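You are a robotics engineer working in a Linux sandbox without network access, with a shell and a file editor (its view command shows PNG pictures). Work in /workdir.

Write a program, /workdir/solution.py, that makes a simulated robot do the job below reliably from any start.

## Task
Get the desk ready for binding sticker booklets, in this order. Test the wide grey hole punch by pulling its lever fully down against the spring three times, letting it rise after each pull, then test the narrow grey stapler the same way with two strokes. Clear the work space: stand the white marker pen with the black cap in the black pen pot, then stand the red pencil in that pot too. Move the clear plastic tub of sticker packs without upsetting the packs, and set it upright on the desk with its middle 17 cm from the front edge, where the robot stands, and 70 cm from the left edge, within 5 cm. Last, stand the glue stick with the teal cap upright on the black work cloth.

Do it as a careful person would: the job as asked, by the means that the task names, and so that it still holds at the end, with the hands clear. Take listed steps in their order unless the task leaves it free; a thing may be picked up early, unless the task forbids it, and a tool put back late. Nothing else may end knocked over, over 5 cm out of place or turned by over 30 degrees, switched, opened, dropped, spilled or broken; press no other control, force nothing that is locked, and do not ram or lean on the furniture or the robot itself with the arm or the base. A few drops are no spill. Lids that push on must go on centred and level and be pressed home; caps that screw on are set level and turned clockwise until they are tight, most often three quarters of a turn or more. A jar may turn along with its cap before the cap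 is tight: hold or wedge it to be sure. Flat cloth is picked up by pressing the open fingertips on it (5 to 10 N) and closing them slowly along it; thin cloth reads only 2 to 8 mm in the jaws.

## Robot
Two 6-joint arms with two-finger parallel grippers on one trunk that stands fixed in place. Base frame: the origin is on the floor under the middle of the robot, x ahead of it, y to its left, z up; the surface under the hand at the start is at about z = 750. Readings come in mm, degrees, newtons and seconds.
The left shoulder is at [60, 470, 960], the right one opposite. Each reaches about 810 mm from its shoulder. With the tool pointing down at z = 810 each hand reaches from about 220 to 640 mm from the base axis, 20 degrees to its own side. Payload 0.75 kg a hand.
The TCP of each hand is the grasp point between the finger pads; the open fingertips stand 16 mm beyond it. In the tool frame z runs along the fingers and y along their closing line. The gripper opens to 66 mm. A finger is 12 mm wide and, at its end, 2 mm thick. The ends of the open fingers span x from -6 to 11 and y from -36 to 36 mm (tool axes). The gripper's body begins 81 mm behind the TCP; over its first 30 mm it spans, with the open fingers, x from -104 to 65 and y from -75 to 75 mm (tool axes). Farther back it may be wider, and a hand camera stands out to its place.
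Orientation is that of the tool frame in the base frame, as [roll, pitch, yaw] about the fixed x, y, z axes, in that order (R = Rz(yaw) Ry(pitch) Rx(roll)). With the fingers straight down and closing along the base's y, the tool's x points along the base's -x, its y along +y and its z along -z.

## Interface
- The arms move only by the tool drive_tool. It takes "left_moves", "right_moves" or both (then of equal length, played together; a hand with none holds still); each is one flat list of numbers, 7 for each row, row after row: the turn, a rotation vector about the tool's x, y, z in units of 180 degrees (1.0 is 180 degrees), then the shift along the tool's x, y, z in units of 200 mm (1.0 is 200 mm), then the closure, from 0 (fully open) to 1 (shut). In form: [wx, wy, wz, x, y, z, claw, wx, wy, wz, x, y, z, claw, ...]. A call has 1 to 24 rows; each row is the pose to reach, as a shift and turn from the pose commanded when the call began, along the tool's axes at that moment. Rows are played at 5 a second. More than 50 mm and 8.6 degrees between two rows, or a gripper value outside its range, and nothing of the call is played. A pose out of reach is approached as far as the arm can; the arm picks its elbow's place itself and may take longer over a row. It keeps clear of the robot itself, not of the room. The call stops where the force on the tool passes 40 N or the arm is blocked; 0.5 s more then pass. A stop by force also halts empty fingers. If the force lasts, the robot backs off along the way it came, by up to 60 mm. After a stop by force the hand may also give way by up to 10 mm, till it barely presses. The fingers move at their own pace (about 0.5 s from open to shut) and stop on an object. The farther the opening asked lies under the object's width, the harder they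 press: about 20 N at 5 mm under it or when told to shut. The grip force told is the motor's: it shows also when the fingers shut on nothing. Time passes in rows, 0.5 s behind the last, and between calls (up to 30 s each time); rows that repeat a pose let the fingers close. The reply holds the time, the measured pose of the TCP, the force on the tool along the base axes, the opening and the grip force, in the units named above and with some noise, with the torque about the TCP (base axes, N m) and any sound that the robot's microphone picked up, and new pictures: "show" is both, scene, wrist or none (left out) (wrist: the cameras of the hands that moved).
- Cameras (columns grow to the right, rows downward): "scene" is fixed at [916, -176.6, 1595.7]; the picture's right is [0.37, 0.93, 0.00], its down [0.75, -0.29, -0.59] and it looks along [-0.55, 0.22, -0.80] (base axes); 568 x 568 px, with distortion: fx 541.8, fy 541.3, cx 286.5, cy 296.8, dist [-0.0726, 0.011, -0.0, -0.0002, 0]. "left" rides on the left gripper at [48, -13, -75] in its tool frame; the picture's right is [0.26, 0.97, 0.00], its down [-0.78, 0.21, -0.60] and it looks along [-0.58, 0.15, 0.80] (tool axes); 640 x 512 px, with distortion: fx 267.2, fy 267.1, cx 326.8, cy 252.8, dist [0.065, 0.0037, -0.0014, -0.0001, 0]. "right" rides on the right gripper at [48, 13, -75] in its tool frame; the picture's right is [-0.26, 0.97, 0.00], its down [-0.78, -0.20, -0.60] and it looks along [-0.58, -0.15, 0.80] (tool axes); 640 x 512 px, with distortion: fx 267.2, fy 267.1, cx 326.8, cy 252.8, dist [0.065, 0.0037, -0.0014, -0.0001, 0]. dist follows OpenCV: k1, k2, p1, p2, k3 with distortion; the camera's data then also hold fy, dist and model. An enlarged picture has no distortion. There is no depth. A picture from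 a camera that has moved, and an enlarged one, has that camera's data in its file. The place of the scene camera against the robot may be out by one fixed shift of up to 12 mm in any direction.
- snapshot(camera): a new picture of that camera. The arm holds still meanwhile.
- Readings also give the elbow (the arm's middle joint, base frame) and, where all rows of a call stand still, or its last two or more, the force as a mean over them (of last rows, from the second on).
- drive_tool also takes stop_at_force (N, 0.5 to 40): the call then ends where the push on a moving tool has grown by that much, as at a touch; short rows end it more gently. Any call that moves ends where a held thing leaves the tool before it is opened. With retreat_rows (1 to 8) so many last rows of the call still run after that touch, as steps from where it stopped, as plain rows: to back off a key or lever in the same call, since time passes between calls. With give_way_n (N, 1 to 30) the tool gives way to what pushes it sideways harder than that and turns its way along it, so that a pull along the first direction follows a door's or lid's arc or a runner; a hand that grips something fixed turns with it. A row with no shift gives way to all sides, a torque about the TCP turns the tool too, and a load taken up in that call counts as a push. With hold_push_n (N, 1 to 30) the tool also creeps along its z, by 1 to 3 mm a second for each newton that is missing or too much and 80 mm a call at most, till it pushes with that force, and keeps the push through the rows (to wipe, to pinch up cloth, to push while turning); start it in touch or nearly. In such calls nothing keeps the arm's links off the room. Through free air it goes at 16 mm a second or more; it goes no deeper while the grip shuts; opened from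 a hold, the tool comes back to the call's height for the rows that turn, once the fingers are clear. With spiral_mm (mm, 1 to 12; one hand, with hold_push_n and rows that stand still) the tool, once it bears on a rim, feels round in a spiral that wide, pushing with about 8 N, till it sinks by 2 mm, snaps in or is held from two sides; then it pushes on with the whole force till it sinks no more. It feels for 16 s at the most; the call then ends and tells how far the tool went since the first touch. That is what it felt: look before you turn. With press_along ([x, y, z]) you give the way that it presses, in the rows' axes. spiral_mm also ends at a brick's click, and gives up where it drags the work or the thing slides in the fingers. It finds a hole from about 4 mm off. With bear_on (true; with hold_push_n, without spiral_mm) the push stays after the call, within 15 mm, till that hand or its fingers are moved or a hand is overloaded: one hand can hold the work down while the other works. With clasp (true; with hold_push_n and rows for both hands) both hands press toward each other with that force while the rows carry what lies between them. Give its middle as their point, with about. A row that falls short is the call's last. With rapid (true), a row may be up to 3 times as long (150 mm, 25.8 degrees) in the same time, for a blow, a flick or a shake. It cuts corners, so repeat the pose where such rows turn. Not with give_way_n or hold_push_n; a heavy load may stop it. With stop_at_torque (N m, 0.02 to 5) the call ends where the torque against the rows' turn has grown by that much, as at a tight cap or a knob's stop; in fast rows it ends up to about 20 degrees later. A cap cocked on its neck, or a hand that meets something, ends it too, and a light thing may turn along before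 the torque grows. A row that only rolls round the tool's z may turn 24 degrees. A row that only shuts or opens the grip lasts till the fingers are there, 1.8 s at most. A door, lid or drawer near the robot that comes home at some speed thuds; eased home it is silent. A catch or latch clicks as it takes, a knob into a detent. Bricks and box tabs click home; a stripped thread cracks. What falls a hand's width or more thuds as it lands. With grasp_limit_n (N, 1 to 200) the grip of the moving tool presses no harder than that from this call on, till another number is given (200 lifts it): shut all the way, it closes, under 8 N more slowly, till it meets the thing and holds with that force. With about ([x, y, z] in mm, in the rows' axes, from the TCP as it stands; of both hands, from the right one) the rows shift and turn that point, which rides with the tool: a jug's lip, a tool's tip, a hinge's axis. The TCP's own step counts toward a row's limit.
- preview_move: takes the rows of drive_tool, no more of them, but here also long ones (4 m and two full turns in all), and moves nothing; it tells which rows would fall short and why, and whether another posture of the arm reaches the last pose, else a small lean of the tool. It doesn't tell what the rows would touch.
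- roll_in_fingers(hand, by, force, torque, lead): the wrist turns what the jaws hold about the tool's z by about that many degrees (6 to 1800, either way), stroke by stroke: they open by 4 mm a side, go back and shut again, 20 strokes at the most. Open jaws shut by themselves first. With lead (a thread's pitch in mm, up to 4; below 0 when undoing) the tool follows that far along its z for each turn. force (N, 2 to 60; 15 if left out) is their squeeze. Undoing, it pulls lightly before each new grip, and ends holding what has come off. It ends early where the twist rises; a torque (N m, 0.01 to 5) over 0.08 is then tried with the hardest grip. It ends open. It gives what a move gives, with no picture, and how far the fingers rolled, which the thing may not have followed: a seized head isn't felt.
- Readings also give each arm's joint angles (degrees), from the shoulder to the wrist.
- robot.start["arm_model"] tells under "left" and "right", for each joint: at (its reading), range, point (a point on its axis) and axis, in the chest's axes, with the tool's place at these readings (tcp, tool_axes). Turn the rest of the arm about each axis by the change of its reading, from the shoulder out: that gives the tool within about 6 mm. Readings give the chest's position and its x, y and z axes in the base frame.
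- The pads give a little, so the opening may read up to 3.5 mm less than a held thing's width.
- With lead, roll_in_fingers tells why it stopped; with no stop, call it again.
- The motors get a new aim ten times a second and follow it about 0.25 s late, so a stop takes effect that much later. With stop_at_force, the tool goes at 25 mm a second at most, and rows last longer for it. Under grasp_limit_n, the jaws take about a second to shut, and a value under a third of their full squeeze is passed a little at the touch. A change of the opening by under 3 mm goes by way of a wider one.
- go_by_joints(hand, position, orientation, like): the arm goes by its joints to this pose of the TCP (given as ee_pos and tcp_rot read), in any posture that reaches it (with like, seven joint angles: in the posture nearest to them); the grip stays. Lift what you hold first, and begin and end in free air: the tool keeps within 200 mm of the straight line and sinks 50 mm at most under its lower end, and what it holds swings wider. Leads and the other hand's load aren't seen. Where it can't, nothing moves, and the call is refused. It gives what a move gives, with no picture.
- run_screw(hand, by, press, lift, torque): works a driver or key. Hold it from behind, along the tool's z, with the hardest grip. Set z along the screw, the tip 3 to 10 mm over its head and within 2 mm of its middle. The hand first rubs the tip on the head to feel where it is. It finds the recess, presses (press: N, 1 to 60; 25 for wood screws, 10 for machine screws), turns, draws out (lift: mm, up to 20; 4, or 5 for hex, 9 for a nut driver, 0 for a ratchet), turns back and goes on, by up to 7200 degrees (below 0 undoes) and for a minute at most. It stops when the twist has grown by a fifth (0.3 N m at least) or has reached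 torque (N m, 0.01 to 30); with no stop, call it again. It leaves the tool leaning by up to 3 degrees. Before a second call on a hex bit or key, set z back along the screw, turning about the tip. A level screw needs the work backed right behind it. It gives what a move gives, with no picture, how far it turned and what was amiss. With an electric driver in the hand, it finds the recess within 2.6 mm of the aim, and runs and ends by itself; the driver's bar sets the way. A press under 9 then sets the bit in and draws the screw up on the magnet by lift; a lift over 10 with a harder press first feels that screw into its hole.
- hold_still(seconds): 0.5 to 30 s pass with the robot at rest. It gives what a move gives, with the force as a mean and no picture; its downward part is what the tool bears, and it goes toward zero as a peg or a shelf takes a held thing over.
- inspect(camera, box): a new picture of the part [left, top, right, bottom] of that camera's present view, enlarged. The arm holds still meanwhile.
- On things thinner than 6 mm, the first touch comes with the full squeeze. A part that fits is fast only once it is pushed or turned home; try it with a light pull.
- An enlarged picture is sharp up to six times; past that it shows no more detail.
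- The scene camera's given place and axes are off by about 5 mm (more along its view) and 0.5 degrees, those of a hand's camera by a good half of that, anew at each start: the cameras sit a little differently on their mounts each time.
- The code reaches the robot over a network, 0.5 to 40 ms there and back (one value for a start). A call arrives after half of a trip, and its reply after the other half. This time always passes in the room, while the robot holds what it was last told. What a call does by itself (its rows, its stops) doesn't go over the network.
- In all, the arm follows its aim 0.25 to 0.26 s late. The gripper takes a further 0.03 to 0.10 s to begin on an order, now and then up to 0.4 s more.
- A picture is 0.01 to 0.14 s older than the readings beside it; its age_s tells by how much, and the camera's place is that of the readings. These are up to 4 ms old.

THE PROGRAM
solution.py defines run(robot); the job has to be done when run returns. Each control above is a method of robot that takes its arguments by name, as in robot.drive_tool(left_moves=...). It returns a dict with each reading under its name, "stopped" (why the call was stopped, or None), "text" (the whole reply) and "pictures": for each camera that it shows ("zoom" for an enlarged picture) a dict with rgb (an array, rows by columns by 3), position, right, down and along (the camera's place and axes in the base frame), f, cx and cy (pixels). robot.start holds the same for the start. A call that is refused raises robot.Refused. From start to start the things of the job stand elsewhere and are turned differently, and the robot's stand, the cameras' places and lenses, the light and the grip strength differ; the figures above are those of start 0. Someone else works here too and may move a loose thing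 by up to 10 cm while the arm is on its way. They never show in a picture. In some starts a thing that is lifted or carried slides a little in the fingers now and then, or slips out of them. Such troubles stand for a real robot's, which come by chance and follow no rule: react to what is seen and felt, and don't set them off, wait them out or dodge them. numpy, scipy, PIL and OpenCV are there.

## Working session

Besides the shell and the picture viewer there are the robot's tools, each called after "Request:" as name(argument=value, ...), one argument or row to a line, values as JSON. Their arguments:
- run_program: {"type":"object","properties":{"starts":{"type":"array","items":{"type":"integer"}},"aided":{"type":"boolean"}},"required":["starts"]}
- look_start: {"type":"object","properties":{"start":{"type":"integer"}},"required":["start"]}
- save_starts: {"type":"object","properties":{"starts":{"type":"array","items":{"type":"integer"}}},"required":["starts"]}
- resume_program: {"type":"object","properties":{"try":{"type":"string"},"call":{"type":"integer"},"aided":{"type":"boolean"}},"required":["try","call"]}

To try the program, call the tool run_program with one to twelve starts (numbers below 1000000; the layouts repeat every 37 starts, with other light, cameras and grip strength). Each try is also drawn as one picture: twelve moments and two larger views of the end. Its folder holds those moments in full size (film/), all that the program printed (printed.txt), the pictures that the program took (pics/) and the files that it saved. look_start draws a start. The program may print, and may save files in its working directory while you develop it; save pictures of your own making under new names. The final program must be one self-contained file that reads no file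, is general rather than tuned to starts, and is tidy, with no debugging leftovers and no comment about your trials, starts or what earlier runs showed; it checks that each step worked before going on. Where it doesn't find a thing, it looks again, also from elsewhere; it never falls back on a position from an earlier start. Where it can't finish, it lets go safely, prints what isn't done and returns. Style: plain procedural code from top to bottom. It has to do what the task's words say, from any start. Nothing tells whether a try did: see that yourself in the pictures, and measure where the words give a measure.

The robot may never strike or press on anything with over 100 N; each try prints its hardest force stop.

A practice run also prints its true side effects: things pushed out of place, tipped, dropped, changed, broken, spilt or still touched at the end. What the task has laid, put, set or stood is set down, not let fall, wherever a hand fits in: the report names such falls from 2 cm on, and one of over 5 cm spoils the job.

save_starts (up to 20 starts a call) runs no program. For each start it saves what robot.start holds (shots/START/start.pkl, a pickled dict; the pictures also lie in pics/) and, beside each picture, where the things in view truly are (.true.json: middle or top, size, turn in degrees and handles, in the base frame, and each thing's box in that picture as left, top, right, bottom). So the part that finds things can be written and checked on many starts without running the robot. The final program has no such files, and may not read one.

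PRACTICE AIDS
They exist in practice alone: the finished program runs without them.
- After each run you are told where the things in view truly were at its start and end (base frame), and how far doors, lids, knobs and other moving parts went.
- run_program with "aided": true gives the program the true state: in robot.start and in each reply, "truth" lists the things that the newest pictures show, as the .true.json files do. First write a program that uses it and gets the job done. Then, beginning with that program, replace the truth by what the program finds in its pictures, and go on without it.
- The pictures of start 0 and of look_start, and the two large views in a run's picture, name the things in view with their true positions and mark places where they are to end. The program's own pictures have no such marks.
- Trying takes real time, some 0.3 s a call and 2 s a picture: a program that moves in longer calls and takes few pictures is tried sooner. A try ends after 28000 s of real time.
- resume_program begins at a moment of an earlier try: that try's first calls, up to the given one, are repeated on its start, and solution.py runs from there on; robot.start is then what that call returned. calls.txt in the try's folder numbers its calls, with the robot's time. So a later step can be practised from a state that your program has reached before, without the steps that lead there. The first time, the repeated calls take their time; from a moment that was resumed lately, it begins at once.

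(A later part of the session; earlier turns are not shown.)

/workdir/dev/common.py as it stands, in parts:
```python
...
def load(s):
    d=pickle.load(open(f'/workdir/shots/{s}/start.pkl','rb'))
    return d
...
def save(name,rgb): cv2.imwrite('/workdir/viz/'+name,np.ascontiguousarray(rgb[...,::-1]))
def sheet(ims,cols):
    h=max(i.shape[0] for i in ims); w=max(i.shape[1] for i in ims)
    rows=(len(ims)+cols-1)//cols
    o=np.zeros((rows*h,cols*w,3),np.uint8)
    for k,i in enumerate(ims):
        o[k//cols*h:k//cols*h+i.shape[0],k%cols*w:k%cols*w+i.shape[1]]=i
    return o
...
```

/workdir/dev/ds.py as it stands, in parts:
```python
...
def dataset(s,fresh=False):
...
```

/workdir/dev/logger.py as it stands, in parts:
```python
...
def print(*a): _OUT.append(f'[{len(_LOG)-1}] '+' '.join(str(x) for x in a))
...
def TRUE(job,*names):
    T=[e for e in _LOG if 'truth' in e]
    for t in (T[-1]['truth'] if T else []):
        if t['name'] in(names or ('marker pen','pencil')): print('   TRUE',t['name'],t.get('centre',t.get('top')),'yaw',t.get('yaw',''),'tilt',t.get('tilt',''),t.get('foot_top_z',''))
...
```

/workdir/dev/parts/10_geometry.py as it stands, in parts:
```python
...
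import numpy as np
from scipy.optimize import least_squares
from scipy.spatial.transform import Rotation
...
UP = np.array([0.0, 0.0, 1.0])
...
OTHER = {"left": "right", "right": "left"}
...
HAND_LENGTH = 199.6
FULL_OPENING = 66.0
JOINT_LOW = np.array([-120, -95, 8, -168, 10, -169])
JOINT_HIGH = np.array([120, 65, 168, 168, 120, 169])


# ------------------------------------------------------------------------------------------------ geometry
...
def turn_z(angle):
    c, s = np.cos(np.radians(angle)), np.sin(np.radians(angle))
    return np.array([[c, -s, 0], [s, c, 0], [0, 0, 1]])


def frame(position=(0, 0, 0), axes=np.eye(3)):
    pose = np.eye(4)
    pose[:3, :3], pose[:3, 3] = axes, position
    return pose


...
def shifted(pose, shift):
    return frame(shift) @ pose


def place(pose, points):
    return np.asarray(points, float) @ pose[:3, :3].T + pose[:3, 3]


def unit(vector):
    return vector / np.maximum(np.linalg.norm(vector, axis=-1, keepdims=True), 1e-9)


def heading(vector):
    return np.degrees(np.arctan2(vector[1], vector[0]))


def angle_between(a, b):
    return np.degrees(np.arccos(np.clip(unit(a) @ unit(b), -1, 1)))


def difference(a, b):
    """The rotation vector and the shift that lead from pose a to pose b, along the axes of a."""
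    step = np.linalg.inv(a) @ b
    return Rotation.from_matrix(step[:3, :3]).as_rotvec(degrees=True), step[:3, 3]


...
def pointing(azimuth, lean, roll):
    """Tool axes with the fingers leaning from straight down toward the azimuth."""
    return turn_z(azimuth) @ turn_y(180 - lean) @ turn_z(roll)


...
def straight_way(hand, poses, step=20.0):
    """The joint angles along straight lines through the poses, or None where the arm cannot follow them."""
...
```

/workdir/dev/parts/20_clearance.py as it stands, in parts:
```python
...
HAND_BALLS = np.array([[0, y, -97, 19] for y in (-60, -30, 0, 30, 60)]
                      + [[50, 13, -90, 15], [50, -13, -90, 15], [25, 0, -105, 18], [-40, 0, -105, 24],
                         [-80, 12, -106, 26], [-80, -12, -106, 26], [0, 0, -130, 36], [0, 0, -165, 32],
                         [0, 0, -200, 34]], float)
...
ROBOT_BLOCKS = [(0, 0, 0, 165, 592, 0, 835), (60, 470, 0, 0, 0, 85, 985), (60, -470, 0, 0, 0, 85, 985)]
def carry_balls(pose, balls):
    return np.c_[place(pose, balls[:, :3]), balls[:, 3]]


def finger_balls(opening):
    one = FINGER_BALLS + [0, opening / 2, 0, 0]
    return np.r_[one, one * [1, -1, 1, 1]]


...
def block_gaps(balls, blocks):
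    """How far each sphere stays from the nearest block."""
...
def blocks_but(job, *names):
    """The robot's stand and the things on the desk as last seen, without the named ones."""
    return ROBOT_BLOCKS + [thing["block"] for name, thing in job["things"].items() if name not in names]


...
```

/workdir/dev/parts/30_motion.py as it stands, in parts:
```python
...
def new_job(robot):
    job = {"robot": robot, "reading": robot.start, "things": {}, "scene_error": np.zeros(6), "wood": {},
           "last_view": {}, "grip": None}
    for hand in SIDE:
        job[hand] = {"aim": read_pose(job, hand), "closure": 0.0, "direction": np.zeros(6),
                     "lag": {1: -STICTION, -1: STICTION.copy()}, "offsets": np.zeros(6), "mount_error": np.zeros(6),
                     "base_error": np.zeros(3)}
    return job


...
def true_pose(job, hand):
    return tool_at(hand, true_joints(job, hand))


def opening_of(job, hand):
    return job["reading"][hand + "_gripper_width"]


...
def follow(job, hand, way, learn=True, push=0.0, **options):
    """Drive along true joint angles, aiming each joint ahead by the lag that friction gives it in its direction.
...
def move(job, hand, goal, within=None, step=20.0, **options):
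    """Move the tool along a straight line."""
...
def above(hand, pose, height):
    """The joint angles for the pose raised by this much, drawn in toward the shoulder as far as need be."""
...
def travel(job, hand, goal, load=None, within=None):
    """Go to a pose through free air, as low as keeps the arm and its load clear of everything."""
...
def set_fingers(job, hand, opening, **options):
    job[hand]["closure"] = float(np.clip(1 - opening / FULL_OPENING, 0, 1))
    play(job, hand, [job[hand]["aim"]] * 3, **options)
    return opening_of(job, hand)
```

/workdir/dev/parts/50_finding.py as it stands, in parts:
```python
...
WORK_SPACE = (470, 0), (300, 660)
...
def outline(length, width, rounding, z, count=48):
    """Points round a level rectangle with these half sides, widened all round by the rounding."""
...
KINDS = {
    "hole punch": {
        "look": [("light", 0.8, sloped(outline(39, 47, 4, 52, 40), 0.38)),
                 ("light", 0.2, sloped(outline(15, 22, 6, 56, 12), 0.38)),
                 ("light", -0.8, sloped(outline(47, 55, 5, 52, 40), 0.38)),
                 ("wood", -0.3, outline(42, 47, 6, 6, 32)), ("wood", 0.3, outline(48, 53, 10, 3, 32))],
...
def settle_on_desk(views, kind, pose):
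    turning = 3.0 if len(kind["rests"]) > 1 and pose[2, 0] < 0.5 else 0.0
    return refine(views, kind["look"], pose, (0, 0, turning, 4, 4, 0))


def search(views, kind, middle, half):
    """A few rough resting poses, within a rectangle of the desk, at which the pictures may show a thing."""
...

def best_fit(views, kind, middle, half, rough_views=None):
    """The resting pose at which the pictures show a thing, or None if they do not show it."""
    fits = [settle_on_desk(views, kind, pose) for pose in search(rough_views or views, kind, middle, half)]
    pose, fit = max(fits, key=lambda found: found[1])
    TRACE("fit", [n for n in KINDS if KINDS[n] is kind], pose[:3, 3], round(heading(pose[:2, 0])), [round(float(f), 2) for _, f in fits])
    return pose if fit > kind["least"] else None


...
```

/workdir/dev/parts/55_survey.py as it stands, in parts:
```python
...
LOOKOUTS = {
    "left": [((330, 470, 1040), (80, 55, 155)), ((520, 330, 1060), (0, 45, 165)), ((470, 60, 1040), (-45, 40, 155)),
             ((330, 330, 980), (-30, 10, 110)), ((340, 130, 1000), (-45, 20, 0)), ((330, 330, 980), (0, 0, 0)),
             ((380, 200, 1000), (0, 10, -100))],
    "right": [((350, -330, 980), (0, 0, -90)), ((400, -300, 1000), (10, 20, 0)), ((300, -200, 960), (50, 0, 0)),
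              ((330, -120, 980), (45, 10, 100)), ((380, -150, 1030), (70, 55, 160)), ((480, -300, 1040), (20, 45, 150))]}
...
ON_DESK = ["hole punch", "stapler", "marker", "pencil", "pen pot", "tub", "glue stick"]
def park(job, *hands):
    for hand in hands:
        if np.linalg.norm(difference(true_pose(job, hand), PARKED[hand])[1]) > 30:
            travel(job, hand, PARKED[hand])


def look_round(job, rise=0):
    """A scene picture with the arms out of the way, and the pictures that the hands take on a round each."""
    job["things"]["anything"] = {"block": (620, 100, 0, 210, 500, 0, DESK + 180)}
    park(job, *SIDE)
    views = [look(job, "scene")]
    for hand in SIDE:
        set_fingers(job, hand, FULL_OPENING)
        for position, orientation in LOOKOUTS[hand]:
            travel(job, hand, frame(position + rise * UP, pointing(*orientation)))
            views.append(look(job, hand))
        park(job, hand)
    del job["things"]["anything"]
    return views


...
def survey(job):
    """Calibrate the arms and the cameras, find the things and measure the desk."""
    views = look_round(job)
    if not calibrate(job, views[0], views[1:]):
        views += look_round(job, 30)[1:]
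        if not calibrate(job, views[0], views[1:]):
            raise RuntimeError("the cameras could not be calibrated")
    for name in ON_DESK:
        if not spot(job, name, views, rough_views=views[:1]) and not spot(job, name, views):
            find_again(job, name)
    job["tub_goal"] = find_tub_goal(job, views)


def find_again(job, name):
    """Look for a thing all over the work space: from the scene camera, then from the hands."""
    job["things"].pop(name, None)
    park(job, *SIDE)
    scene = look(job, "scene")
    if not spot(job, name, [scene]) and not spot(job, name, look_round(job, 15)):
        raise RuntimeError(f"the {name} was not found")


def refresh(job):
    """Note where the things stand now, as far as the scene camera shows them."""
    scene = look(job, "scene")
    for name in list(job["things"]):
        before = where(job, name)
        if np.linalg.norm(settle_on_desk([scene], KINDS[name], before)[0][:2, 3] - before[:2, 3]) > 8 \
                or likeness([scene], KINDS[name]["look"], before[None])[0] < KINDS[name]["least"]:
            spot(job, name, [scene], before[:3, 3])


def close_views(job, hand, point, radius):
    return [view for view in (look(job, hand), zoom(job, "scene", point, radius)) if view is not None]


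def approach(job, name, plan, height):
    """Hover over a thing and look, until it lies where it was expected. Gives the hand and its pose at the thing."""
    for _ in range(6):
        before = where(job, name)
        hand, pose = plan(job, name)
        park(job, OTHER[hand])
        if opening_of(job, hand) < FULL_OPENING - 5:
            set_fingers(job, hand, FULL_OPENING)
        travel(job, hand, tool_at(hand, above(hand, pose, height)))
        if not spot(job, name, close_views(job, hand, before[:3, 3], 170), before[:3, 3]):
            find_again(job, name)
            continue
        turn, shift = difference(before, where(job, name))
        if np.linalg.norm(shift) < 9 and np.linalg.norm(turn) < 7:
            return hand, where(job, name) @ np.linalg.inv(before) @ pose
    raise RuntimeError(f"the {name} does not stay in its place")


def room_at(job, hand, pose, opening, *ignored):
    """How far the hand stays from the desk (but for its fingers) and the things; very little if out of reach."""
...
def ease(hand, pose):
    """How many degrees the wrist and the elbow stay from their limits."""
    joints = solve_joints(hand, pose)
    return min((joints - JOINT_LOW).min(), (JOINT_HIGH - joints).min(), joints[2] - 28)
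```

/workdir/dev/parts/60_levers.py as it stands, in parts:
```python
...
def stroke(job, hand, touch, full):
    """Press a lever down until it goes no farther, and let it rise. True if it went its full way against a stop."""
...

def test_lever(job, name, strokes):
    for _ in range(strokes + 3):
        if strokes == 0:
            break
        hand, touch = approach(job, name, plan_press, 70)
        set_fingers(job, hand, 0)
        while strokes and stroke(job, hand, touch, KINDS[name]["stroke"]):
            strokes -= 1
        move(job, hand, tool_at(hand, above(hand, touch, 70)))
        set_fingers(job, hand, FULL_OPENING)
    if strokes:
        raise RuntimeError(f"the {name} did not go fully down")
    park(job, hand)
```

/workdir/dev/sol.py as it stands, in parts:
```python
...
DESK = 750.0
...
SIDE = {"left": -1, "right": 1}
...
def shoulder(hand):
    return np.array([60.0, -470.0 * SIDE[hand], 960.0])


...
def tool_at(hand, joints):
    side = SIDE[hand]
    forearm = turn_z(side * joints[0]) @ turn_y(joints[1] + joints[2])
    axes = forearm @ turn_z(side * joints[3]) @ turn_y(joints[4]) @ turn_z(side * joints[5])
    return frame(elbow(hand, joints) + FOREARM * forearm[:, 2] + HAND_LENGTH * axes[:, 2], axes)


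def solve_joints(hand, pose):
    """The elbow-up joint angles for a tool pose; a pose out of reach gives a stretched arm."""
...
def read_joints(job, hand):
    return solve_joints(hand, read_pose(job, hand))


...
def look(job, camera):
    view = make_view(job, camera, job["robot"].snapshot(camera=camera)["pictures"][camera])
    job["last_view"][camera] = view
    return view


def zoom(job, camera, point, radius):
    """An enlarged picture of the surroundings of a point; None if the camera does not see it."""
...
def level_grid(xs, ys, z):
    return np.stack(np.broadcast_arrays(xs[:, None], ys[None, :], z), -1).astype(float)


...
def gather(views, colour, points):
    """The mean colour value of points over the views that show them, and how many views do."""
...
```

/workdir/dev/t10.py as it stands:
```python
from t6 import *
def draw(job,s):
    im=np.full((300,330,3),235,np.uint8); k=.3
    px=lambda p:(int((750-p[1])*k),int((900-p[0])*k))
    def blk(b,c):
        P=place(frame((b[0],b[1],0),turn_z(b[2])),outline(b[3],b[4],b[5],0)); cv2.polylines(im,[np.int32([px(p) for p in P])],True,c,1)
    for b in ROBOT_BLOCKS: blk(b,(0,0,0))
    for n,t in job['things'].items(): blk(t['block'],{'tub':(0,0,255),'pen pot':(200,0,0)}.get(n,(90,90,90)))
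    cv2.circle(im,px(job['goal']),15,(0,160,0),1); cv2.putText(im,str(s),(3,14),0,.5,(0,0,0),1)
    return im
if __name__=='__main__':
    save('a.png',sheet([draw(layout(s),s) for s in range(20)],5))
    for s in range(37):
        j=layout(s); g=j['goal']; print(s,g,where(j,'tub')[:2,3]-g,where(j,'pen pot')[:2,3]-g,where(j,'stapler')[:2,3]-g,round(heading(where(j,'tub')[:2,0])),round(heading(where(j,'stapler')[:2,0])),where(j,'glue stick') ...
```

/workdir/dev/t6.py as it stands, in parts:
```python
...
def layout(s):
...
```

```bash
cd /workdir/dev; cat > an4.py <<'E'
from ds import *
import pickle,glob
def jac(hand,q):
    p=tool_at(hand,q); J=[]
    for k in range(6):
        p2=tool_at(hand,q+np.eye(6)[k]*1e-3)
        J.append(np.r_[(p2[:3,3]-p[:3,3])/1000,Rotation.from_matrix(p2[:3,:3]@p[:3,:3].T).as_rotvec()]/np.radians(1e-3))
    return np.array(J)
rows=[]
for f in sorted(glob.glob('/workdir/runs/00[6-9]*/log.pkl')):
    L=pickle.load(open(f,'rb')); prev={}
    for e in L:
        if 'left_ee_pos' not in e: continue
        for h in SIDE:
            q=read_joints({'reading':e},h)
            if h+'_moves' in e['kw'] and h in prev and 'stroke' not in e['stack']:
                tau=jac(h,q)@np.r_[e[h+'_ft_force'],e[h+'_wrist_torque']]
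                w=tool_at(h,q); r=np.linalg.norm((w[:3,3]-200*w[:3,2]-shoulder(h))[:2])
                rows.append(np.r_[q,q-prev[h],tau,np.linalg.norm(e[h+'_ft_force']),r,int(f.split('start')[1].split('/')[0])])
            prev[h]=q
R=np.array(rows); print(R.shape)
for lo,hi in((28,45),(45,55),(55,65),(65,75),(75,90),(90,110),(110,170)):
    m=(R[:,2]>lo)&(R[:,2]<=hi)
    if m.any(): print(lo,hi,m.sum(),'F',np.percentile(R[m,18],[50,90,100]),'r',R[m,19].mean().round(),'tau lo',np.percentile(R[m,12:18],3,axis=0),'hi',np.percentile(R[m,12:18],97,axis=0))
L=pickle.load(open('/workdir/runs/009_start6/log.pkl','rb'))
for e in L[16:]:
    if 'left_ee_pos' in e:
        q=read_joints({'reading':e},'right'); print(e['n'],q,solve_joints('right',e['aim']['right'])-q,jac('right',q)@np.r_[e['right_ft_force'],e['right_wrist_torque']],e['right_ft_force'])
E
python3 an4.py
```

```text
(376, 21)
28 45 9 F [16.  32.7 36.8] r 591.0 tau lo [-0.6 -3.5 -5.4 -0.3 -5.6 -0.1] hi [0.3 5.7 8.1 0.1 6.  0. ]
45 55 13 F [13.7 27.9 34.5] r 569.0 tau lo [-0.8 -4.4 -6.5 -0.1 -4.8 -0.1] hi [0.4 4.6 5.9 0.1 4.8 0.1]
55 65 6 F [20.3 27.9 34.2] r 541.0 tau lo [-0.1 -1.6 -5.2 -0.  -4.8 -0.1] hi [0.7 5.4 5.  0.1 3.6 0. ]
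65 75 2 F [13.3 17.9 19. ] r 467.0 tau lo [-0.4  2.   1.6 -0.  -0.6 -0. ] hi [-0.1  2.9  5.5  0.1  4.   0. ]
75 90 46 F [18.3 20.5 22.5] r 440.0 tau lo [-1.  -2.  -5.7 -0.8 -3.8 -0.1] hi [1.2 3.8 6.2 0.7 4.  0.1]
90 110 117 F [14.4 16.4 18.7] r 355.0 tau lo [-0.9 -0.6 -5.  -0.3 -3.4 -0.1] hi [0.6 2.4 5.7 0.5 3.5 0.1]
110 170 178 F [10.3 15.  18.2] r 294.0 tau lo [-1.3 -1.6 -4.8 -0.7 -3.2 -0.1] hi [0.5 3.9 3.6 0.7 1.6 0.1]
17 [ 37.1  57.6  51.7   0.5  43.1 -12. ] [ 0.1 -5.3 -1.3  0.   4.2 -0. ] [ 0.4 -3.6 -2.   0.1 -0.3  0. ] [0.1, 0.9, 5.8]
20 [ 37.1  57.6  51.8   0.4  42.7 -12.1] [-0.1  0.1  0.9  0.6 -0.6 -0.4] [ 0.1 -4.9 -3.6 -0.  -1.   0. ] [4.6, 3.9, 6.9]
23 [ 37.1  56.5  54.1  -0.1  41.7 -11.9] [-0.1  1.2 -1.3  1.1  0.4 -0.6] [ 0.2 -0.9 -6.8 -0.  -5.2 -0.1] [26.8, 20.5, -7.0]
26 [ 36.9  53.8  57.3   0.9  42.1 -12. ] [-0.   0.  -2.3 -0.3 -0.6  0.3] [ 0.1  2.3 -5.2  0.1 -5.1 -0.1] [25.5, 19.3, -12.2]
29 [ 36.9  52.1  60.    0.7  42.1 -11.3] [-0.1 -1.6 -2.   0.3 -0.1 -0.4] [ 0.6  0.3 -0.3  0.1 -0.2 -0.1] [2.1, 2.4, -0.8]
32 [ 37.1  52.   63.    1.   37.2 -12.9] [-0.2  0.1 -3.1 -0.3  5.   1.5] [ 0.  -1.7 -5.2 -0.  -3.  -0. ] [17.0, 13.1, -2.0]
35 [ 37.1  52.   63.1   0.8  37.1 -12.7] [-0.  -0.8  0.8 -0.  -0.5  0.1] [-0.1 -1.1 -4.5  0.1 -2.8  0.1] [15.5, 11.6, -2.6]
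38 [ 37.   47.4  61.9  -0.   43.7 -11.3] [ 0.1  3.7  2.   0.8 -7.2 -1.3] [ 0.7  6.   4.   0.2  1.  -0. ] [-2.9, -1.0, -9.4]
```

```bash
cd /workdir/dev
cat mkfast.py; cat > t11.py <<'E'
from ds import *
MAP_XS, MAP_YS = np.arange(60, 900, 5.0), np.arange(-800, 900, 5.0)
ims=[]
for s in (1,2,6,28):
    job,scene,views,zooms,T=dataset(s)
    spots=level_grid(MAP_XS,MAP_YS,DESK)
    W=np.array([gather([v],'wood',spots)[0] for v in [scene]+views]); D=np.array([gather([v],'dark',spots)[0] for v in [scene]+views])
    N=np.array([gather([v],'wood',spots)[1] for v in [scene]+views])
    im=np.dstack([W.max(0),W.max(0),D[0]])
    im=cv2.resize(np.uint8(im*255)[::-1,::-1],None,fx=2.3,fy=2.3,interpolation=cv2.INTER_NEAREST); ims.append(im)
    j=np.searchsorted(MAP_YS,300); print(s,T['desk front strip']['top'],'first wood x',[MAP_XS[np.argmax(W.max(0)[:,k]>.5)] for k in range(j-100,j+50,20)])
save('a.png',sheet(ims,2))
E
python3 t11.py
```

```text
from ds import *
tab={}
for s in STARTS:
    job,scene,views,zooms,T=dataset(s); V=[scene]+views
    for n in ON_DESK: assert spot(job,n,V,rough_views=V[:1]) or spot(job,n,V)
    tab[round(float(scene['told_eye'][0,3]),1)]=(errs(job).round(3).tolist(),{n:where(job,n).round(4).tolist() for n in ON_DESK},find_tub_goal(job,V).round(1).tolist())
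open('fast.py','w').write('\n\n_TAB='+repr(tab)+'''
_survey=survey
def survey(job):
    k=round(float(job['robot'].start['pictures']['scene']['position'][0]),1)
    if k not in _TAB: return _survey(job)
    e,T,g=_TAB[k]; set_errors(job,np.array(e)); job['tub_goal']=np.array(g)
    for n,p in T.items(): p=np.array(p); note(job,n,frame(p[:3,3],Rotation.from_matrix(p[:3,:3]).as_matrix()))
    park(job,*SIDE); look(job,'scene')
''')
1 [275.0, 50.0, 750.0] first wood x [np.float64(155.0), np.float64(155.0), np.float64(155.0), np.float64(155.0), np.float64(155.0), np.float64(155.0), np.float64(155.0), np.float64(155.0)]
2 [225.0, 100.0, 750.0] first wood x [np.float64(160.0), np.float64(165.0), np.float64(165.0), np.float64(160.0), np.float64(160.0), np.float64(160.0), np.float64(155.0), np.float64(155.0)]
6 [275.0, -150.0, 750.0] first wood x [np.float64(160.0), np.float64(165.0), np.float64(160.0), np.float64(160.0), np.float64(160.0), np.float64(160.0), np.float64(165.0), np.float64(170.0)]
28 [275.0, -150.0, 750.0] first wood x [np.float64(160.0), np.float64(160.0), np.float64(160.0), np.float64(160.0), np.float64(110.0), np.float64(160.0), np.float64(120.0), np.float64(150.0)]
```

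View /workdir/viz/a.png

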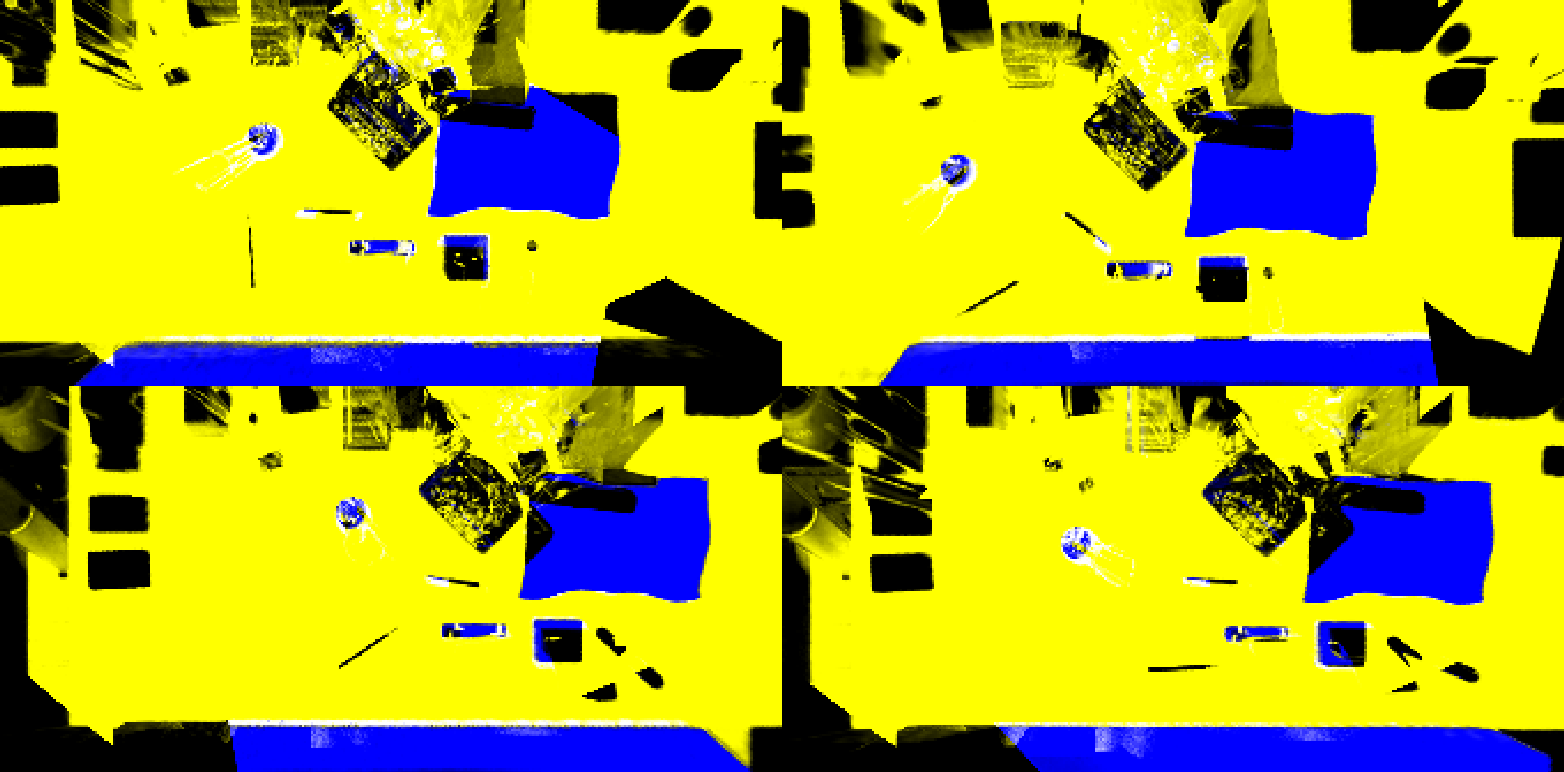

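```bash
cd /workdir/dev; python3 - <<'E'
import re
def sub(f,a,b,n=1):
    p='parts/'+f; s=open(p).read(); assert s.count(a)>=1,(f,a); open(p,'w').write(s.replace(a,b) if n==0 else s.replace(a,b,n))
sub('10_geometry.py','from scipy.optimize import least_squares','from scipy.ndimage import grey_erosion, uniform_filter1d\nfrom scipy.optimize import least_squares')
sub('20_clearance.py','''    return ROBOT_BLOCKS + [thing''','''    return ROBOT_BLOCKS + job["keep_out"] + [thing''')
sub('30_motion.py','''"last_view": {}, "grip": None}''','''"last_view": {}, "grip": None, "keep_out": [], "tub_front": np.array([-1.0, 0, 0]), "strokes": {}, "potted": {}}''')
# finding with a prior
s=open('parts/50_finding.py').read(); i=s.index('def best_fit')
s=s[:i]+'''def best_fit(views, kind, middle, half, rough_views=None, before=None):
    """The resting pose at which the pictures show a thing, or None. A pose near the one before is preferred."""
    def worth(pose, fit):
        if before is None:
            return fit
        turn, shift = difference(before, pose)
        return fit - 0.08 * (np.linalg.norm(shift) > 12) - 0.12 * (np.linalg.norm(turn) > 100 and "length" in kind)

    guesses = search(rough_views or views, kind, middle, half) + ([] if before is None else [before])
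    fits = [settle_on_desk(views, kind, pose) for pose in guesses]
    pose, fit = max(fits, key=lambda found: worth(*found))
    TRACE("fit", [n for n in KINDS if KINDS[n] is kind], pose[:3, 3], round(heading(pose[:2, 0])), [round(float(f), 2) for _, f in fits])
    return pose if fit > kind["least"] else None


def stands(pose):
    return pose[2, 0] > 0.7


def note(job, name, pose):
    """Remember where a thing rests. The tub's y axis is kept toward the wall that faced the robot at first."""
    kind = KINDS[name]
    if name == "tub":
        pose = pose if pose[:3, 1] @ job["tub_front"] > 0 else pose @ frame(axes=turn_z(180))
        job["tub_front"] = pose[:3, 1]
    *shape, height = (0, 0, kind["radius"], kind["length"]) if stands(pose) else kind["footprint"]
    job["things"][name] = {"pose": pose, "block": (*pose[:2, 3], heading(pose[:2, 0]), *shape, DESK + height)}


def spot(job, name, views, rough_views=None):
    """Search the pictures for a thing, round its last place or else all over the work space, and note where it is."""
    before = where(job, name) if name in job["things"] else None
    area = WORK_SPACE if before is None else (before[:2, 3], (125, 125))
    pose = best_fit(views, KINDS[name], *area, rough_views, before)
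    if pose is not None:
        note(job, name, pose)
    return pose is not None


def where(job, name):
    return job["things"][name]["pose"]
'''
s=s.replace('len(kind["rests"]) > 1 and pose[2, 0] < 0.5 else','len(kind["rests"]) > 1 and not stands(pose) else')
open('parts/50_finding.py','w').write(s)
sub('55_survey.py','''    job["things"]["anything"] = {"block": (620, 100, 0, 210, 500, 0, DESK + 180)}
    park(job, *SIDE)
    views = [look(job, "scene")]
    for hand in SIDE:
        set_fingers(job, hand, FULL_OPENING)
        for position, orientation in LOOKOUTS[hand]:
            travel(job, hand, frame(position + rise * UP, pointing(*orientation)))
            views.append(look(job, hand))
        park(job, hand)
    del job["things"]["anything"]
    return views''','''    job["keep_out"].append((620, 100, 0, 210, 500, 0, DESK + 180))
    try:
        park(job, *SIDE)
        views = [look(job, "scene")]
        for hand in SIDE:
            set_fingers(job, hand, FULL_OPENING)
            for position, orientation in LOOKOUTS[hand]:
                travel(job, hand, frame(position + rise * UP, pointing(*orientation)))
                views.append(look(job, hand))
            park(job, hand)
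    finally:
        job["keep_out"].pop()
    return views''')
sub('55_survey.py','''    for name in ON_DESK:
        if not spot(job, name, views, rough_views=views[:1]) and not spot(job, name, views):
            find_again(job, name)
''','''    job["things"] = {}
    for name in ON_DESK:
        if not spot(job, name, views, rough_views=views[:1]) and not spot(job, name, views):
            find_again(job, name)
    behind_tub = where(job, "tub") @ frame((0, -185, 0))
    job["keep_out"] = [(*behind_tub[:2, 3], heading(behind_tub[:2, 0]), 220, 100, 0, DESK + 110)]
''')
sub('55_survey.py','''            spot(job, name, [scene], before[:3, 3])''','''            spot(job, name, [scene])''')
sub('55_survey.py','''close_views(job, hand, before[:3, 3], 170), before[:3, 3]):''','''close_views(job, hand, before[:3, 3], 170)):''')
sub('55_survey.py','''    """How many degrees the wrist and the elbow stay from their limits."""''','''    """How many degrees the joints stay from their limits and from a stretch at which friction reads as a push."""''')
sub('55_survey.py','joints[2] - 28)','joints[2] - STRETCHED)')
sub('10_geometry.py','''JOINT_HIGH = np.array([120, 65, 168, 168, 120, 169])
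''','''JOINT_HIGH = np.array([120, 65, 168, 168, 120, 169])
STRETCHED = 58.0
''')
sub('60_levers.py','''def test_lever(job, name, strokes):
    for _ in range(strokes + 3):
        if strokes == 0:
            break
        hand, touch = approach(job, name, plan_press, 70)
        set_fingers(job, hand, 0)
        while strokes and stroke(job, hand, touch, KINDS[name]["stroke"]):
            strokes -= 1
        move(job, hand, tool_at(hand, above(hand, touch, 70)))
        set_fingers(job, hand, FULL_OPENING)
    if strokes:
        raise RuntimeError(f"the {name} did not go fully down")
    park(job, hand)''','''def test_lever(job, name, strokes):
    """Work a lever until it has been fully down so many times in all."""
    counts = job["strokes"]
    if counts.setdefault(name, 0) < strokes:
        hand, touch = approach(job, name, plan_press, 70)
        set_fingers(job, hand, 0)
        while counts[name] < strokes and stroke(job, hand, touch, KINDS[name]["stroke"]):
            counts[name] += 1
        move(job, hand, tool_at(hand, above(hand, touch, 70)))
    if counts[name] < strokes:
        raise RuntimeError(f"the {name} did not go fully down")''')
E
cat > parts/65_holding.py <<'E'


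# ------------------------------------------------------------------------------------ taking and letting go

def holds(job):
    """Whether the fingers still stand as far apart as the thing is wide."""
    grip = job["grip"]
    return grip is not None and max(0.45, grip["width"] - 5) < opening_of(job, grip["hand"]) < grip["width"] + 4


def check_grip(job, stopped=None):
    if not holds(job):
        raise RuntimeError(f"the {job['grip']['name']} is not in the fingers")
    if stopped:
        raise RuntimeError(f"the hand was stopped with the {job['grip']['name']}")


def take(job, name, hand, pose, width, opening, shape, clear=14):
    """Lower the fingers round a thing, from a height at which they clear it, and shut them.

    The thing's shape is a set of spheres in its own frame.
    """
    set_fingers(job, hand, opening)
    if move(job, hand, shifted(pose, clear * UP), within=1.5) or move(job, hand, pose, step=4.0, learn=False) \
            or true_pose(job, hand)[2, 3] - pose[2, 3] > 8:
        raise RuntimeError(f"the fingers did not get round the {name}")
    set_fingers(job, hand, 0)
    held = np.linalg.inv(true_pose(job, hand)) @ where(job, name)
    TRACE("take", name, difference(pose, true_pose(job, hand)), opening_of(job, hand), job["reading"][hand + "_ft_force"])
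    job["grip"] = {"name": name, "hand": hand, "width": width, "opening": opening, "held": held, "shape": shape,
                   "home": true_pose(job, hand)}
    del job["things"][name]
    check_grip(job)


def held_pose(job):
    return true_pose(job, job["grip"]["hand"]) @ job["grip"]["held"]


def load_of(job):
    return carry_balls(job["grip"]["held"], job["grip"]["shape"])


def carry(job, goal, within=None):
    travel(job, job["grip"]["hand"], goal, load_of(job), within)
    check_grip(job)


def lift(job, height):
    hand = job["grip"]["hand"]
    check_grip(job, move(job, hand, tool_at(hand, above(hand, true_pose(job, hand), height)), step=10.0))


def nearest_rest(name, pose):
    """The pose in which a thing would rest on the desk right under this one."""
    rest = max(KINDS[name]["rests"], key=lambda rest: abs(rest[2, 0] - pose[2, 0]) * -1)
    return frame((*pose[:2, 3], rest[2, 3]), rest[:3, :3] if stands(rest) else turn_z(heading(pose[:2, 0])))


def release(job, opening, away):
    """Open the fingers, note where the thing should have come to rest, and draw the hand off along the given way."""
    grip = job["grip"]
    hand = grip["hand"]
    note(job, grip["name"], nearest_rest(grip["name"], held_pose(job)))
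    job["grip"] = None
    set_fingers(job, hand, opening)
    move(job, hand, shifted(true_pose(job, hand), away), step=10.0, learn=False)


def set_down(job, pose):
    """Lower the held thing to the tool pose at which it rests on the desk, and let go."""
    grip = job["grip"]
    hand = grip["hand"]
    check_grip(job, move(job, hand, shifted(pose, 10 * UP), within=2.0, step=8.0))
    check_grip(job, move(job, hand, pose, step=3.0, learn=False, push=2.0))
    TRACE("down", difference(pose, true_pose(job, hand)), job["reading"][hand + "_ft_force"])
    TRUE(job, "sticker tub", "glue stick")
    set_fingers(job, hand, grip["width"] + 5)
    release(job, grip["opening"], 30 * (UP - pose[:3, 2]))


def let_go(job):
    """Put down what is held, open the fingers and take the hands out of the way."""
    grip = job["grip"]
    if holds(job):
        hand = grip["hand"]
        if grip["name"] == "tub":
            rest = nearest_rest("tub", held_pose(job)) @ np.linalg.inv(grip["held"])
        else:
            rest = grip["home"]
            carry(job, tool_at(hand, above(hand, rest, 35)))
        set_down(job, rest)
    elif grip is not None:
        release(job, grip["opening"], 50 * UP)
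    park(job, *SIDE)
E
cat > parts/80_tub.py <<'E'


# ----------------------------------------------------------------------------------------------------- tub

# The packs lean away from the front wall, which leaves room to pinch that wall from above.
TUB_WALL, TUB_RIM, WALL_THICKNESS = 73.0, 66.0, 3.0
TUB_SHAPE = np.c_[outline(89, 53.5, 15, 6, 40), np.full(40, 6)]
TUB_SAG, PULL = 6.0, 95.0


def wall_grip(tub, along, fingers, side):
    """The tool pose astride the tub's front wall, with the fingers pointing this way."""
    across = side * unit(tub[:3, 1] - (tub[:3, 1] @ fingers) * fingers)
    return frame(place(tub, [along, TUB_WALL, TUB_RIM - 18]), np.c_[np.cross(across, fingers), across, fingers])


def wall_room(job, hand, pose, opening):
    """How far the hand stays from the other things, and its body from the top of the tub."""
    body = carry_balls(pose, HAND_BALLS)
    return min(min(room_at(job, hand, shifted(pose, rise * UP), opening, "tub") for rise in (0, 45)),
               (body[:, 2] - body[:, 3]).min() - DESK - TUB_RIM)


def pinches(job):
    """The grips by which the tub can be carried level, each as worth, hand and pose; the best comes first."""
    tub, options = where(job, "tub"), []
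    for hand in SIDE:
        for lean in range(-30, 31, 10):
            for side in (1, -1):
                fingers = unit(tub[:3, :3] @ np.tan(np.radians([lean, -TUB_SAG, -45])))
                pose = wall_grip(tub, 0, fingers, side)
                room = wall_room(job, hand, pose, 26)
                if room > 4 and ease(hand, pose) > 7:
                    options.append((min(room, 15) + min(ease(hand, pose), 20) - abs(lean) / 2, hand, pose))
    return sorted(options, key=lambda option: -option[0])


def pull_way(tub, pose):
    """A pull along the line through the tub's middle does not turn it."""
    return PULL * unit((pose[:3, 3] - tub[:3, 3]) * [1, 1, 0])


def plan_pull(job, name):
    """A leaning hand with its open fingers astride the front wall, from where it can draw the tub nearer."""
    tub, options = where(job, name), []
    for hand in SIDE:
        for along in range(-50, 51, 25):
            for lean in (25, 32, 39):
                for side in (1, -1):
                    fingers = pointing(heading(tub[:3, 3] - shoulder(hand)), lean, 0)[:, 2]
                    pose = shifted(wall_grip(tub, along, fingers, side), 2 * tub[:3, 1])
                    way = pull_way(tub, pose)
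                    room = min(wall_room(job, hand, shifted(pose, part * way), 40) for part in (0, 0.5, 1))
                    gap = min(block_gaps(carry_balls(shifted(tub, part * way), TUB_SHAPE), blocks_but(job, name)).min()
                              for part in (0.3, 0.6, 1))
                    reach = np.linalg.norm(place(tub, [0, TUB_WALL, 0]) + way - shoulder(hand))
                    if min(room, gap) > 4:
                        worth = min(room, 15) + min(gap, 25) + 2 * min(ease(hand, pose), 14) - (lean + reach) / 4
                        options.append((worth, hand, pose))
    if not options:
        raise RuntimeError("no hand gets at the tub")
    return max(options, key=lambda option: option[0])[1:]


def pull_nearer(job):
    hand, pose = approach(job, "tub", plan_pull, 70)
    way, back = pull_way(where(job, "tub"), pose), -50 * pose[:3, 2]
    set_fingers(job, hand, 40)
    if move(job, hand, shifted(pose, back), within=2.0) or move(job, hand, pose, step=6.0, learn=False) \
            or true_pose(job, hand)[2, 3] - pose[2, 3] > 8:
        raise RuntimeError("the fingers did not get over the tub's wall")
    move(job, hand, shifted(pose, way), step=7.0, learn=False)
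    drawn = (true_pose(job, hand)[:3, 3] - pose[:3, 3]) * [1, 1, 0]
    drawn -= 8 * unit(drawn)
    TRACE("pulled", drawn, true_pose(job, hand)[2, 3] - pose[2, 3], job["reading"]["stopped"], job["reading"][hand + "_ft_force"])
    note(job, "tub", shifted(where(job, "tub"), drawn))
    move(job, hand, shifted(pose, drawn), step=6.0, learn=False)
    move(job, hand, shifted(pose, drawn + back), step=10.0)


def plan_tub_way(job, hand, pose, height):
    """The tool poses that take the tub, raised by this much, between the things to its goal, or None.

    The cheapest way is sought on a grid of shifts and turns; nearness to a thing and a stretched arm cost extra.
    """
    tub, blocks = where(job, "tub"), blocks_but(job, "tub")
    middle, to_goal = tub[:3, 3], (job["tub_goal"] - tub[:3, 3])[:2]
    xs, ys = (10.0 * np.arange(min(far // 10, 0) - 8, max(far // 10, 0) + 9) for far in to_goal)
    turns, shifts = np.arange(-120, 121, 6), level_grid(xs, ys, 0)
    balls = np.r_[carry_balls(tub, TUB_SHAPE), carry_balls(pose, np.r_[finger_balls(10)[2:7:2], finger_balls(10)[9::2], HAND_BALLS])]

    def turned(turn):
        return frame(middle, turn_z(turn)) @ frame(-middle)

    def gaps_at(turn, offsets):
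        moved = carry_balls(turned(turn), balls) + np.pad(offsets.reshape(-1, 1, 3), ((0, 0), (0, 0), (0, 1)))
        return block_gaps(moved.reshape(-1, 4), blocks).reshape(*offsets.shape[:-1], -1).min(-1)

    def crowding(gaps):
        return (np.maximum(28 - gaps, 0) / 3) ** 2 + 1e3 * (gaps < 3)

    gaps = np.stack([gaps_at(turn, shifts + height * UP) for turn in turns], -1)
    wrists = np.array([place(turned(turn) @ pose, [0, 0, -HAND_LENGTH]) for turn in turns])
    reach = np.linalg.norm(shifts[:, :, None] + wrists - shoulder(hand), axis=-1)
    extra = crowding(gaps) + np.maximum(np.abs(reach - 360) - 165, 0) ** 2 / 10
    off = np.linalg.norm(shifts[..., :2] - to_goal, axis=-1)
    ends, near = np.full(gaps.shape, 1e9), off < 30
    ends[near] = off[near, None] ** 2 / 2 + 8 * crowding(np.stack([gaps_at(turn, shifts[near]) for turn in turns], -1))
    steps = 10 * np.linalg.norm(np.indices((3, 3, 3)) - 1, axis=0)
    cost = ends
    for _ in range(110):
        cost = np.minimum(cost, grey_erosion(cost, structure=-steps, mode="nearest") + extra)
    nodes = [(int(np.abs(xs).argmin()), int(np.abs(ys).argmin()), len(turns) // 2)]
    padded = np.pad(cost, 1, constant_values=1e9)
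    while cost[nodes[-1]] < ends[nodes[-1]]:
        around = padded[tuple(slice(k, k + 3) for k in nodes[-1])] + steps
        around[1, 1, 1] = np.inf
        nodes.append(tuple(np.add(nodes[-1], np.unravel_index(around.argmin(), around.shape)) - 1))
    TRACE("way", hand, height, len(nodes), round(cost[nodes[0]]), "gap", round(min(gaps[node] for node in nodes)), "end", off[nodes[-1][:2]], turns[nodes[-1][2]], "reach", round(max(reach[node] for node in nodes)))
    if min(gaps[node] for node in nodes[3:] + nodes[-1:]) < 6 or ends[nodes[-1]] > 2e3:
        return None
    stations = np.array([[xs[i], ys[j], turns[k]] for i, j, k in nodes[:1] * 2 + nodes + nodes[-1:] * 2])
    return [shifted(turned(turn) @ pose, [x, y, height]) for x, y, turn in uniform_filter1d(stations, 5, axis=0, mode="nearest")]


def plan_carry(job):
    """A pinch, a height and a way for the tub: just over the desk if it fits through there, else over the stapler."""
    for height in (20, 80):
        for _, hand, pose in pinches(job)[:4]:
            way = plan_tub_way(job, hand, pose, height)
            if way is not None and straight_way(hand, way) is not None:
                return hand, pose, height, way
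    raise RuntimeError("there is no way for the tub")


def carry_tub(job):
    approach(job, "tub", lambda job, name: (pinches(job) or [(0, *plan_pull(job, name))])[0][1:], 70)
    hand, pose, height, way = plan_carry(job)
    park(job, OTHER[hand])
    travel(job, hand, shifted(pose, 70 * UP))
    take(job, "tub", hand, pose, WALL_THICKNESS, 26, TUB_SHAPE, clear=44)
    check_grip(job, move(job, hand, way[0], within=3.0, step=5.0))
    zoom(job, "scene", held_pose(job)[:3, 3], 200); TRUE(job, "sticker tub")
    for part in np.array_split(np.array(way), len(way) // 14 + 1):
        check_grip(job, follow(job, hand, straight_way(hand, [true_pose(job, hand), *part]) or [], learn=True))
        job["tub_front"] = held_pose(job)[:3, 1]
        zoom(job, "scene", held_pose(job)[:3, 3], 200); TRACE("carry", difference(part[-1], true_pose(job, hand)), held_pose(job)[:3, 3], heading(held_pose(job)[:2, 0]), opening_of(job, hand)); TRUE(job, "sticker tub")
    set_down(job, shifted(way[-1], -height * UP))


def off_goal(job):
    return np.linalg.norm((where(job, "tub")[:3, 3] - job["tub_goal"])[:2])


def move_tub(job):
    for _ in range(2):
        if not pinches(job):
            pull_nearer(job)
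    carry_tub(job)
    park(job, *SIDE)
    look(job, "scene")
    if not spot(job, "tub", [zoom(job, "scene", job["tub_goal"], 260)]):
        find_again(job, "tub")
    TRACE("off", off_goal(job)); TRUE(job, "sticker tub")
    if off_goal(job) > 33:
        raise RuntimeError("the tub does not stand at its goal")
E
python3 build.py; cat > t12.py <<'E'
from t10 import *
import t2
TRACE=print
for f in (plan_pull,): f.__globals__['TRACE']=lambda *a:print('  ',*a)
ims=[]
for s in map(int,sys.argv[1:]):
    job=layout(s); job['tub_goal']=np.r_[job['goal'],750]
    for n in('marker','pencil'): del job['things'][n]
    note(job,'tub',where(job,'tub')); b=where(job,'tub')@frame((0,-185,0)); job['keep_out']=[(*b[:2,3],heading(b[:2,0]),220,100,0,860)]
    im=draw(job,s); t=time.time()
    for _ in range(2):
      if not pinches(job):
        h,p=plan_pull(job,'tub'); w=pull_way(where(job,'tub'),p); print(s,'pull',h,w,'lean',round(angle_between(p[:3,2],-UP)),solve_joints(h,p)); note(job,'tub',shifted(where(job,'tub'),w*.9))
    try: h,p,z,way=plan_carry(job)
    except RuntimeError as e: print(e); ims.append(im); continue
    J=np.array(straight_way(h,way)); print(s,'carry',h,z,'lean',round(angle_between(p[:3,2],-UP)),J.min(0),J.max(0),'%.1fs'%(time.time()-t))
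    held=np.linalg.inv(p)@where(job,'tub'); px=lambda p:(int((750-p[1])*.3),int((900-p[0])*.3))
    for w in way[::8]+way[-1:]:
        cv2.polylines(im,[np.int32([px(q) for q in place(w@held,outline(89,53.5,21,0))])],True,(200,120,0),1); cv2.circle(im,px(w[:3,3]),2,(0,0,0),-1)
    ims.append(im)
save('a.png',sheet(ims,4))
E
python3 t12.py 0 1 2 3 6 9 16 29
```

```text
0 pull left [-85.   42.5   0. ] lean 25 [  31.3   44.3   76.6   -0.5   34.1 -104.8]
   way left 20 34 1266 gap 6 end 5.814357864448468 120 reach 506
0 carry left 20 lean 6 [  28.7   14.6   79.7   -8.6   44.3 -107.4] [ 47.   38.4 122.2   2.   60.3  36.8] 3.1s
1 pull left [-85.   42.5   0. ] lean 32 [35.3 46.6 74.6 -1.4 26.8 79.5]
   way left 20 32 486 gap 22 end 5.814357864448468 -6 reach 524
1 carry left 20 lean 6 [27.9  1.9 70.9 -6.8 30.7 68.6] [ 43.   43.1 141.7   3.7  60.2 150.8] 3.6s
   way left 20 32 889 gap 11 end 19.235384061671343 -42 reach 540
2 carry left 20 lean 6 [12.6  0.4 64.4  1.6 34.   3.7] [ 30.9  46.4 143.8  10.   63.3  75.2] 3.0s
3 pull left [-93.2  18.6   0. ] lean 32 [38.1 45.9 75.9 -4.7 26.3 84.8]
   way left 20 33 616 gap 17 end 14.703234995537441 120 reach 530
3 carry left 20 lean 6 [ 35.9  20.6  68.5  -7.9  49.2 -99.6] [ 50.9  44.3 112.1   1.1  61.3  40. ] 2.5s
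6 pull right [-93.2  18.6   0. ] lean 32 [37.8 44.9 78.  -8.5 25.5  1.5]
   way right 20 27 545 gap 20 end 14.703234995537441 120 reach 539
6 carry right 20 lean 30 [  44.8   38.3   65.4  -10.1   26.4 -122.7] [51.2 48.7 85.8 34.9 75.8  8.5] 2.4s
9 pull left [-93.2  18.6   0. ] lean 32 [38.1 45.9 75.9 -4.7 26.3 84.8]
   way left 20 33 760 gap 14 end 14.703234995537441 120 reach 530
9 carry left 20 lean 6 [ 35.9  20.6  68.5  -8.   48.9 -99.6] [ 50.9  44.3 112.1   1.1  62.   40. ] 2.2s
16 pull right [-93.2  18.6   0. ] lean 32 [37.8 44.9 78.  -8.5 25.5  1.5]
   way right 20 27 545 gap 20 end 14.703234995537441 120 reach 539
16 carry right 20 lean 30 [  44.8   38.4   65.4  -10.1   26.4 -122.7] [51.2 48.7 85.7 34.9 75.8  8.5] 2.3s
29 pull left [-85.   42.5   0. ] lean 25 [38.2 42.1 81.  -1.3 32.  83.3]
   way left 20 28 742 gap 15 end 23.127165069592113 -42 reach 483
29 carry left 20 lean 6 [19.5  3.3 84.9  1.1 34.3 16.8] [ 36.8  35.6 139.7   9.2  53.5  81.2] 2.1s
```

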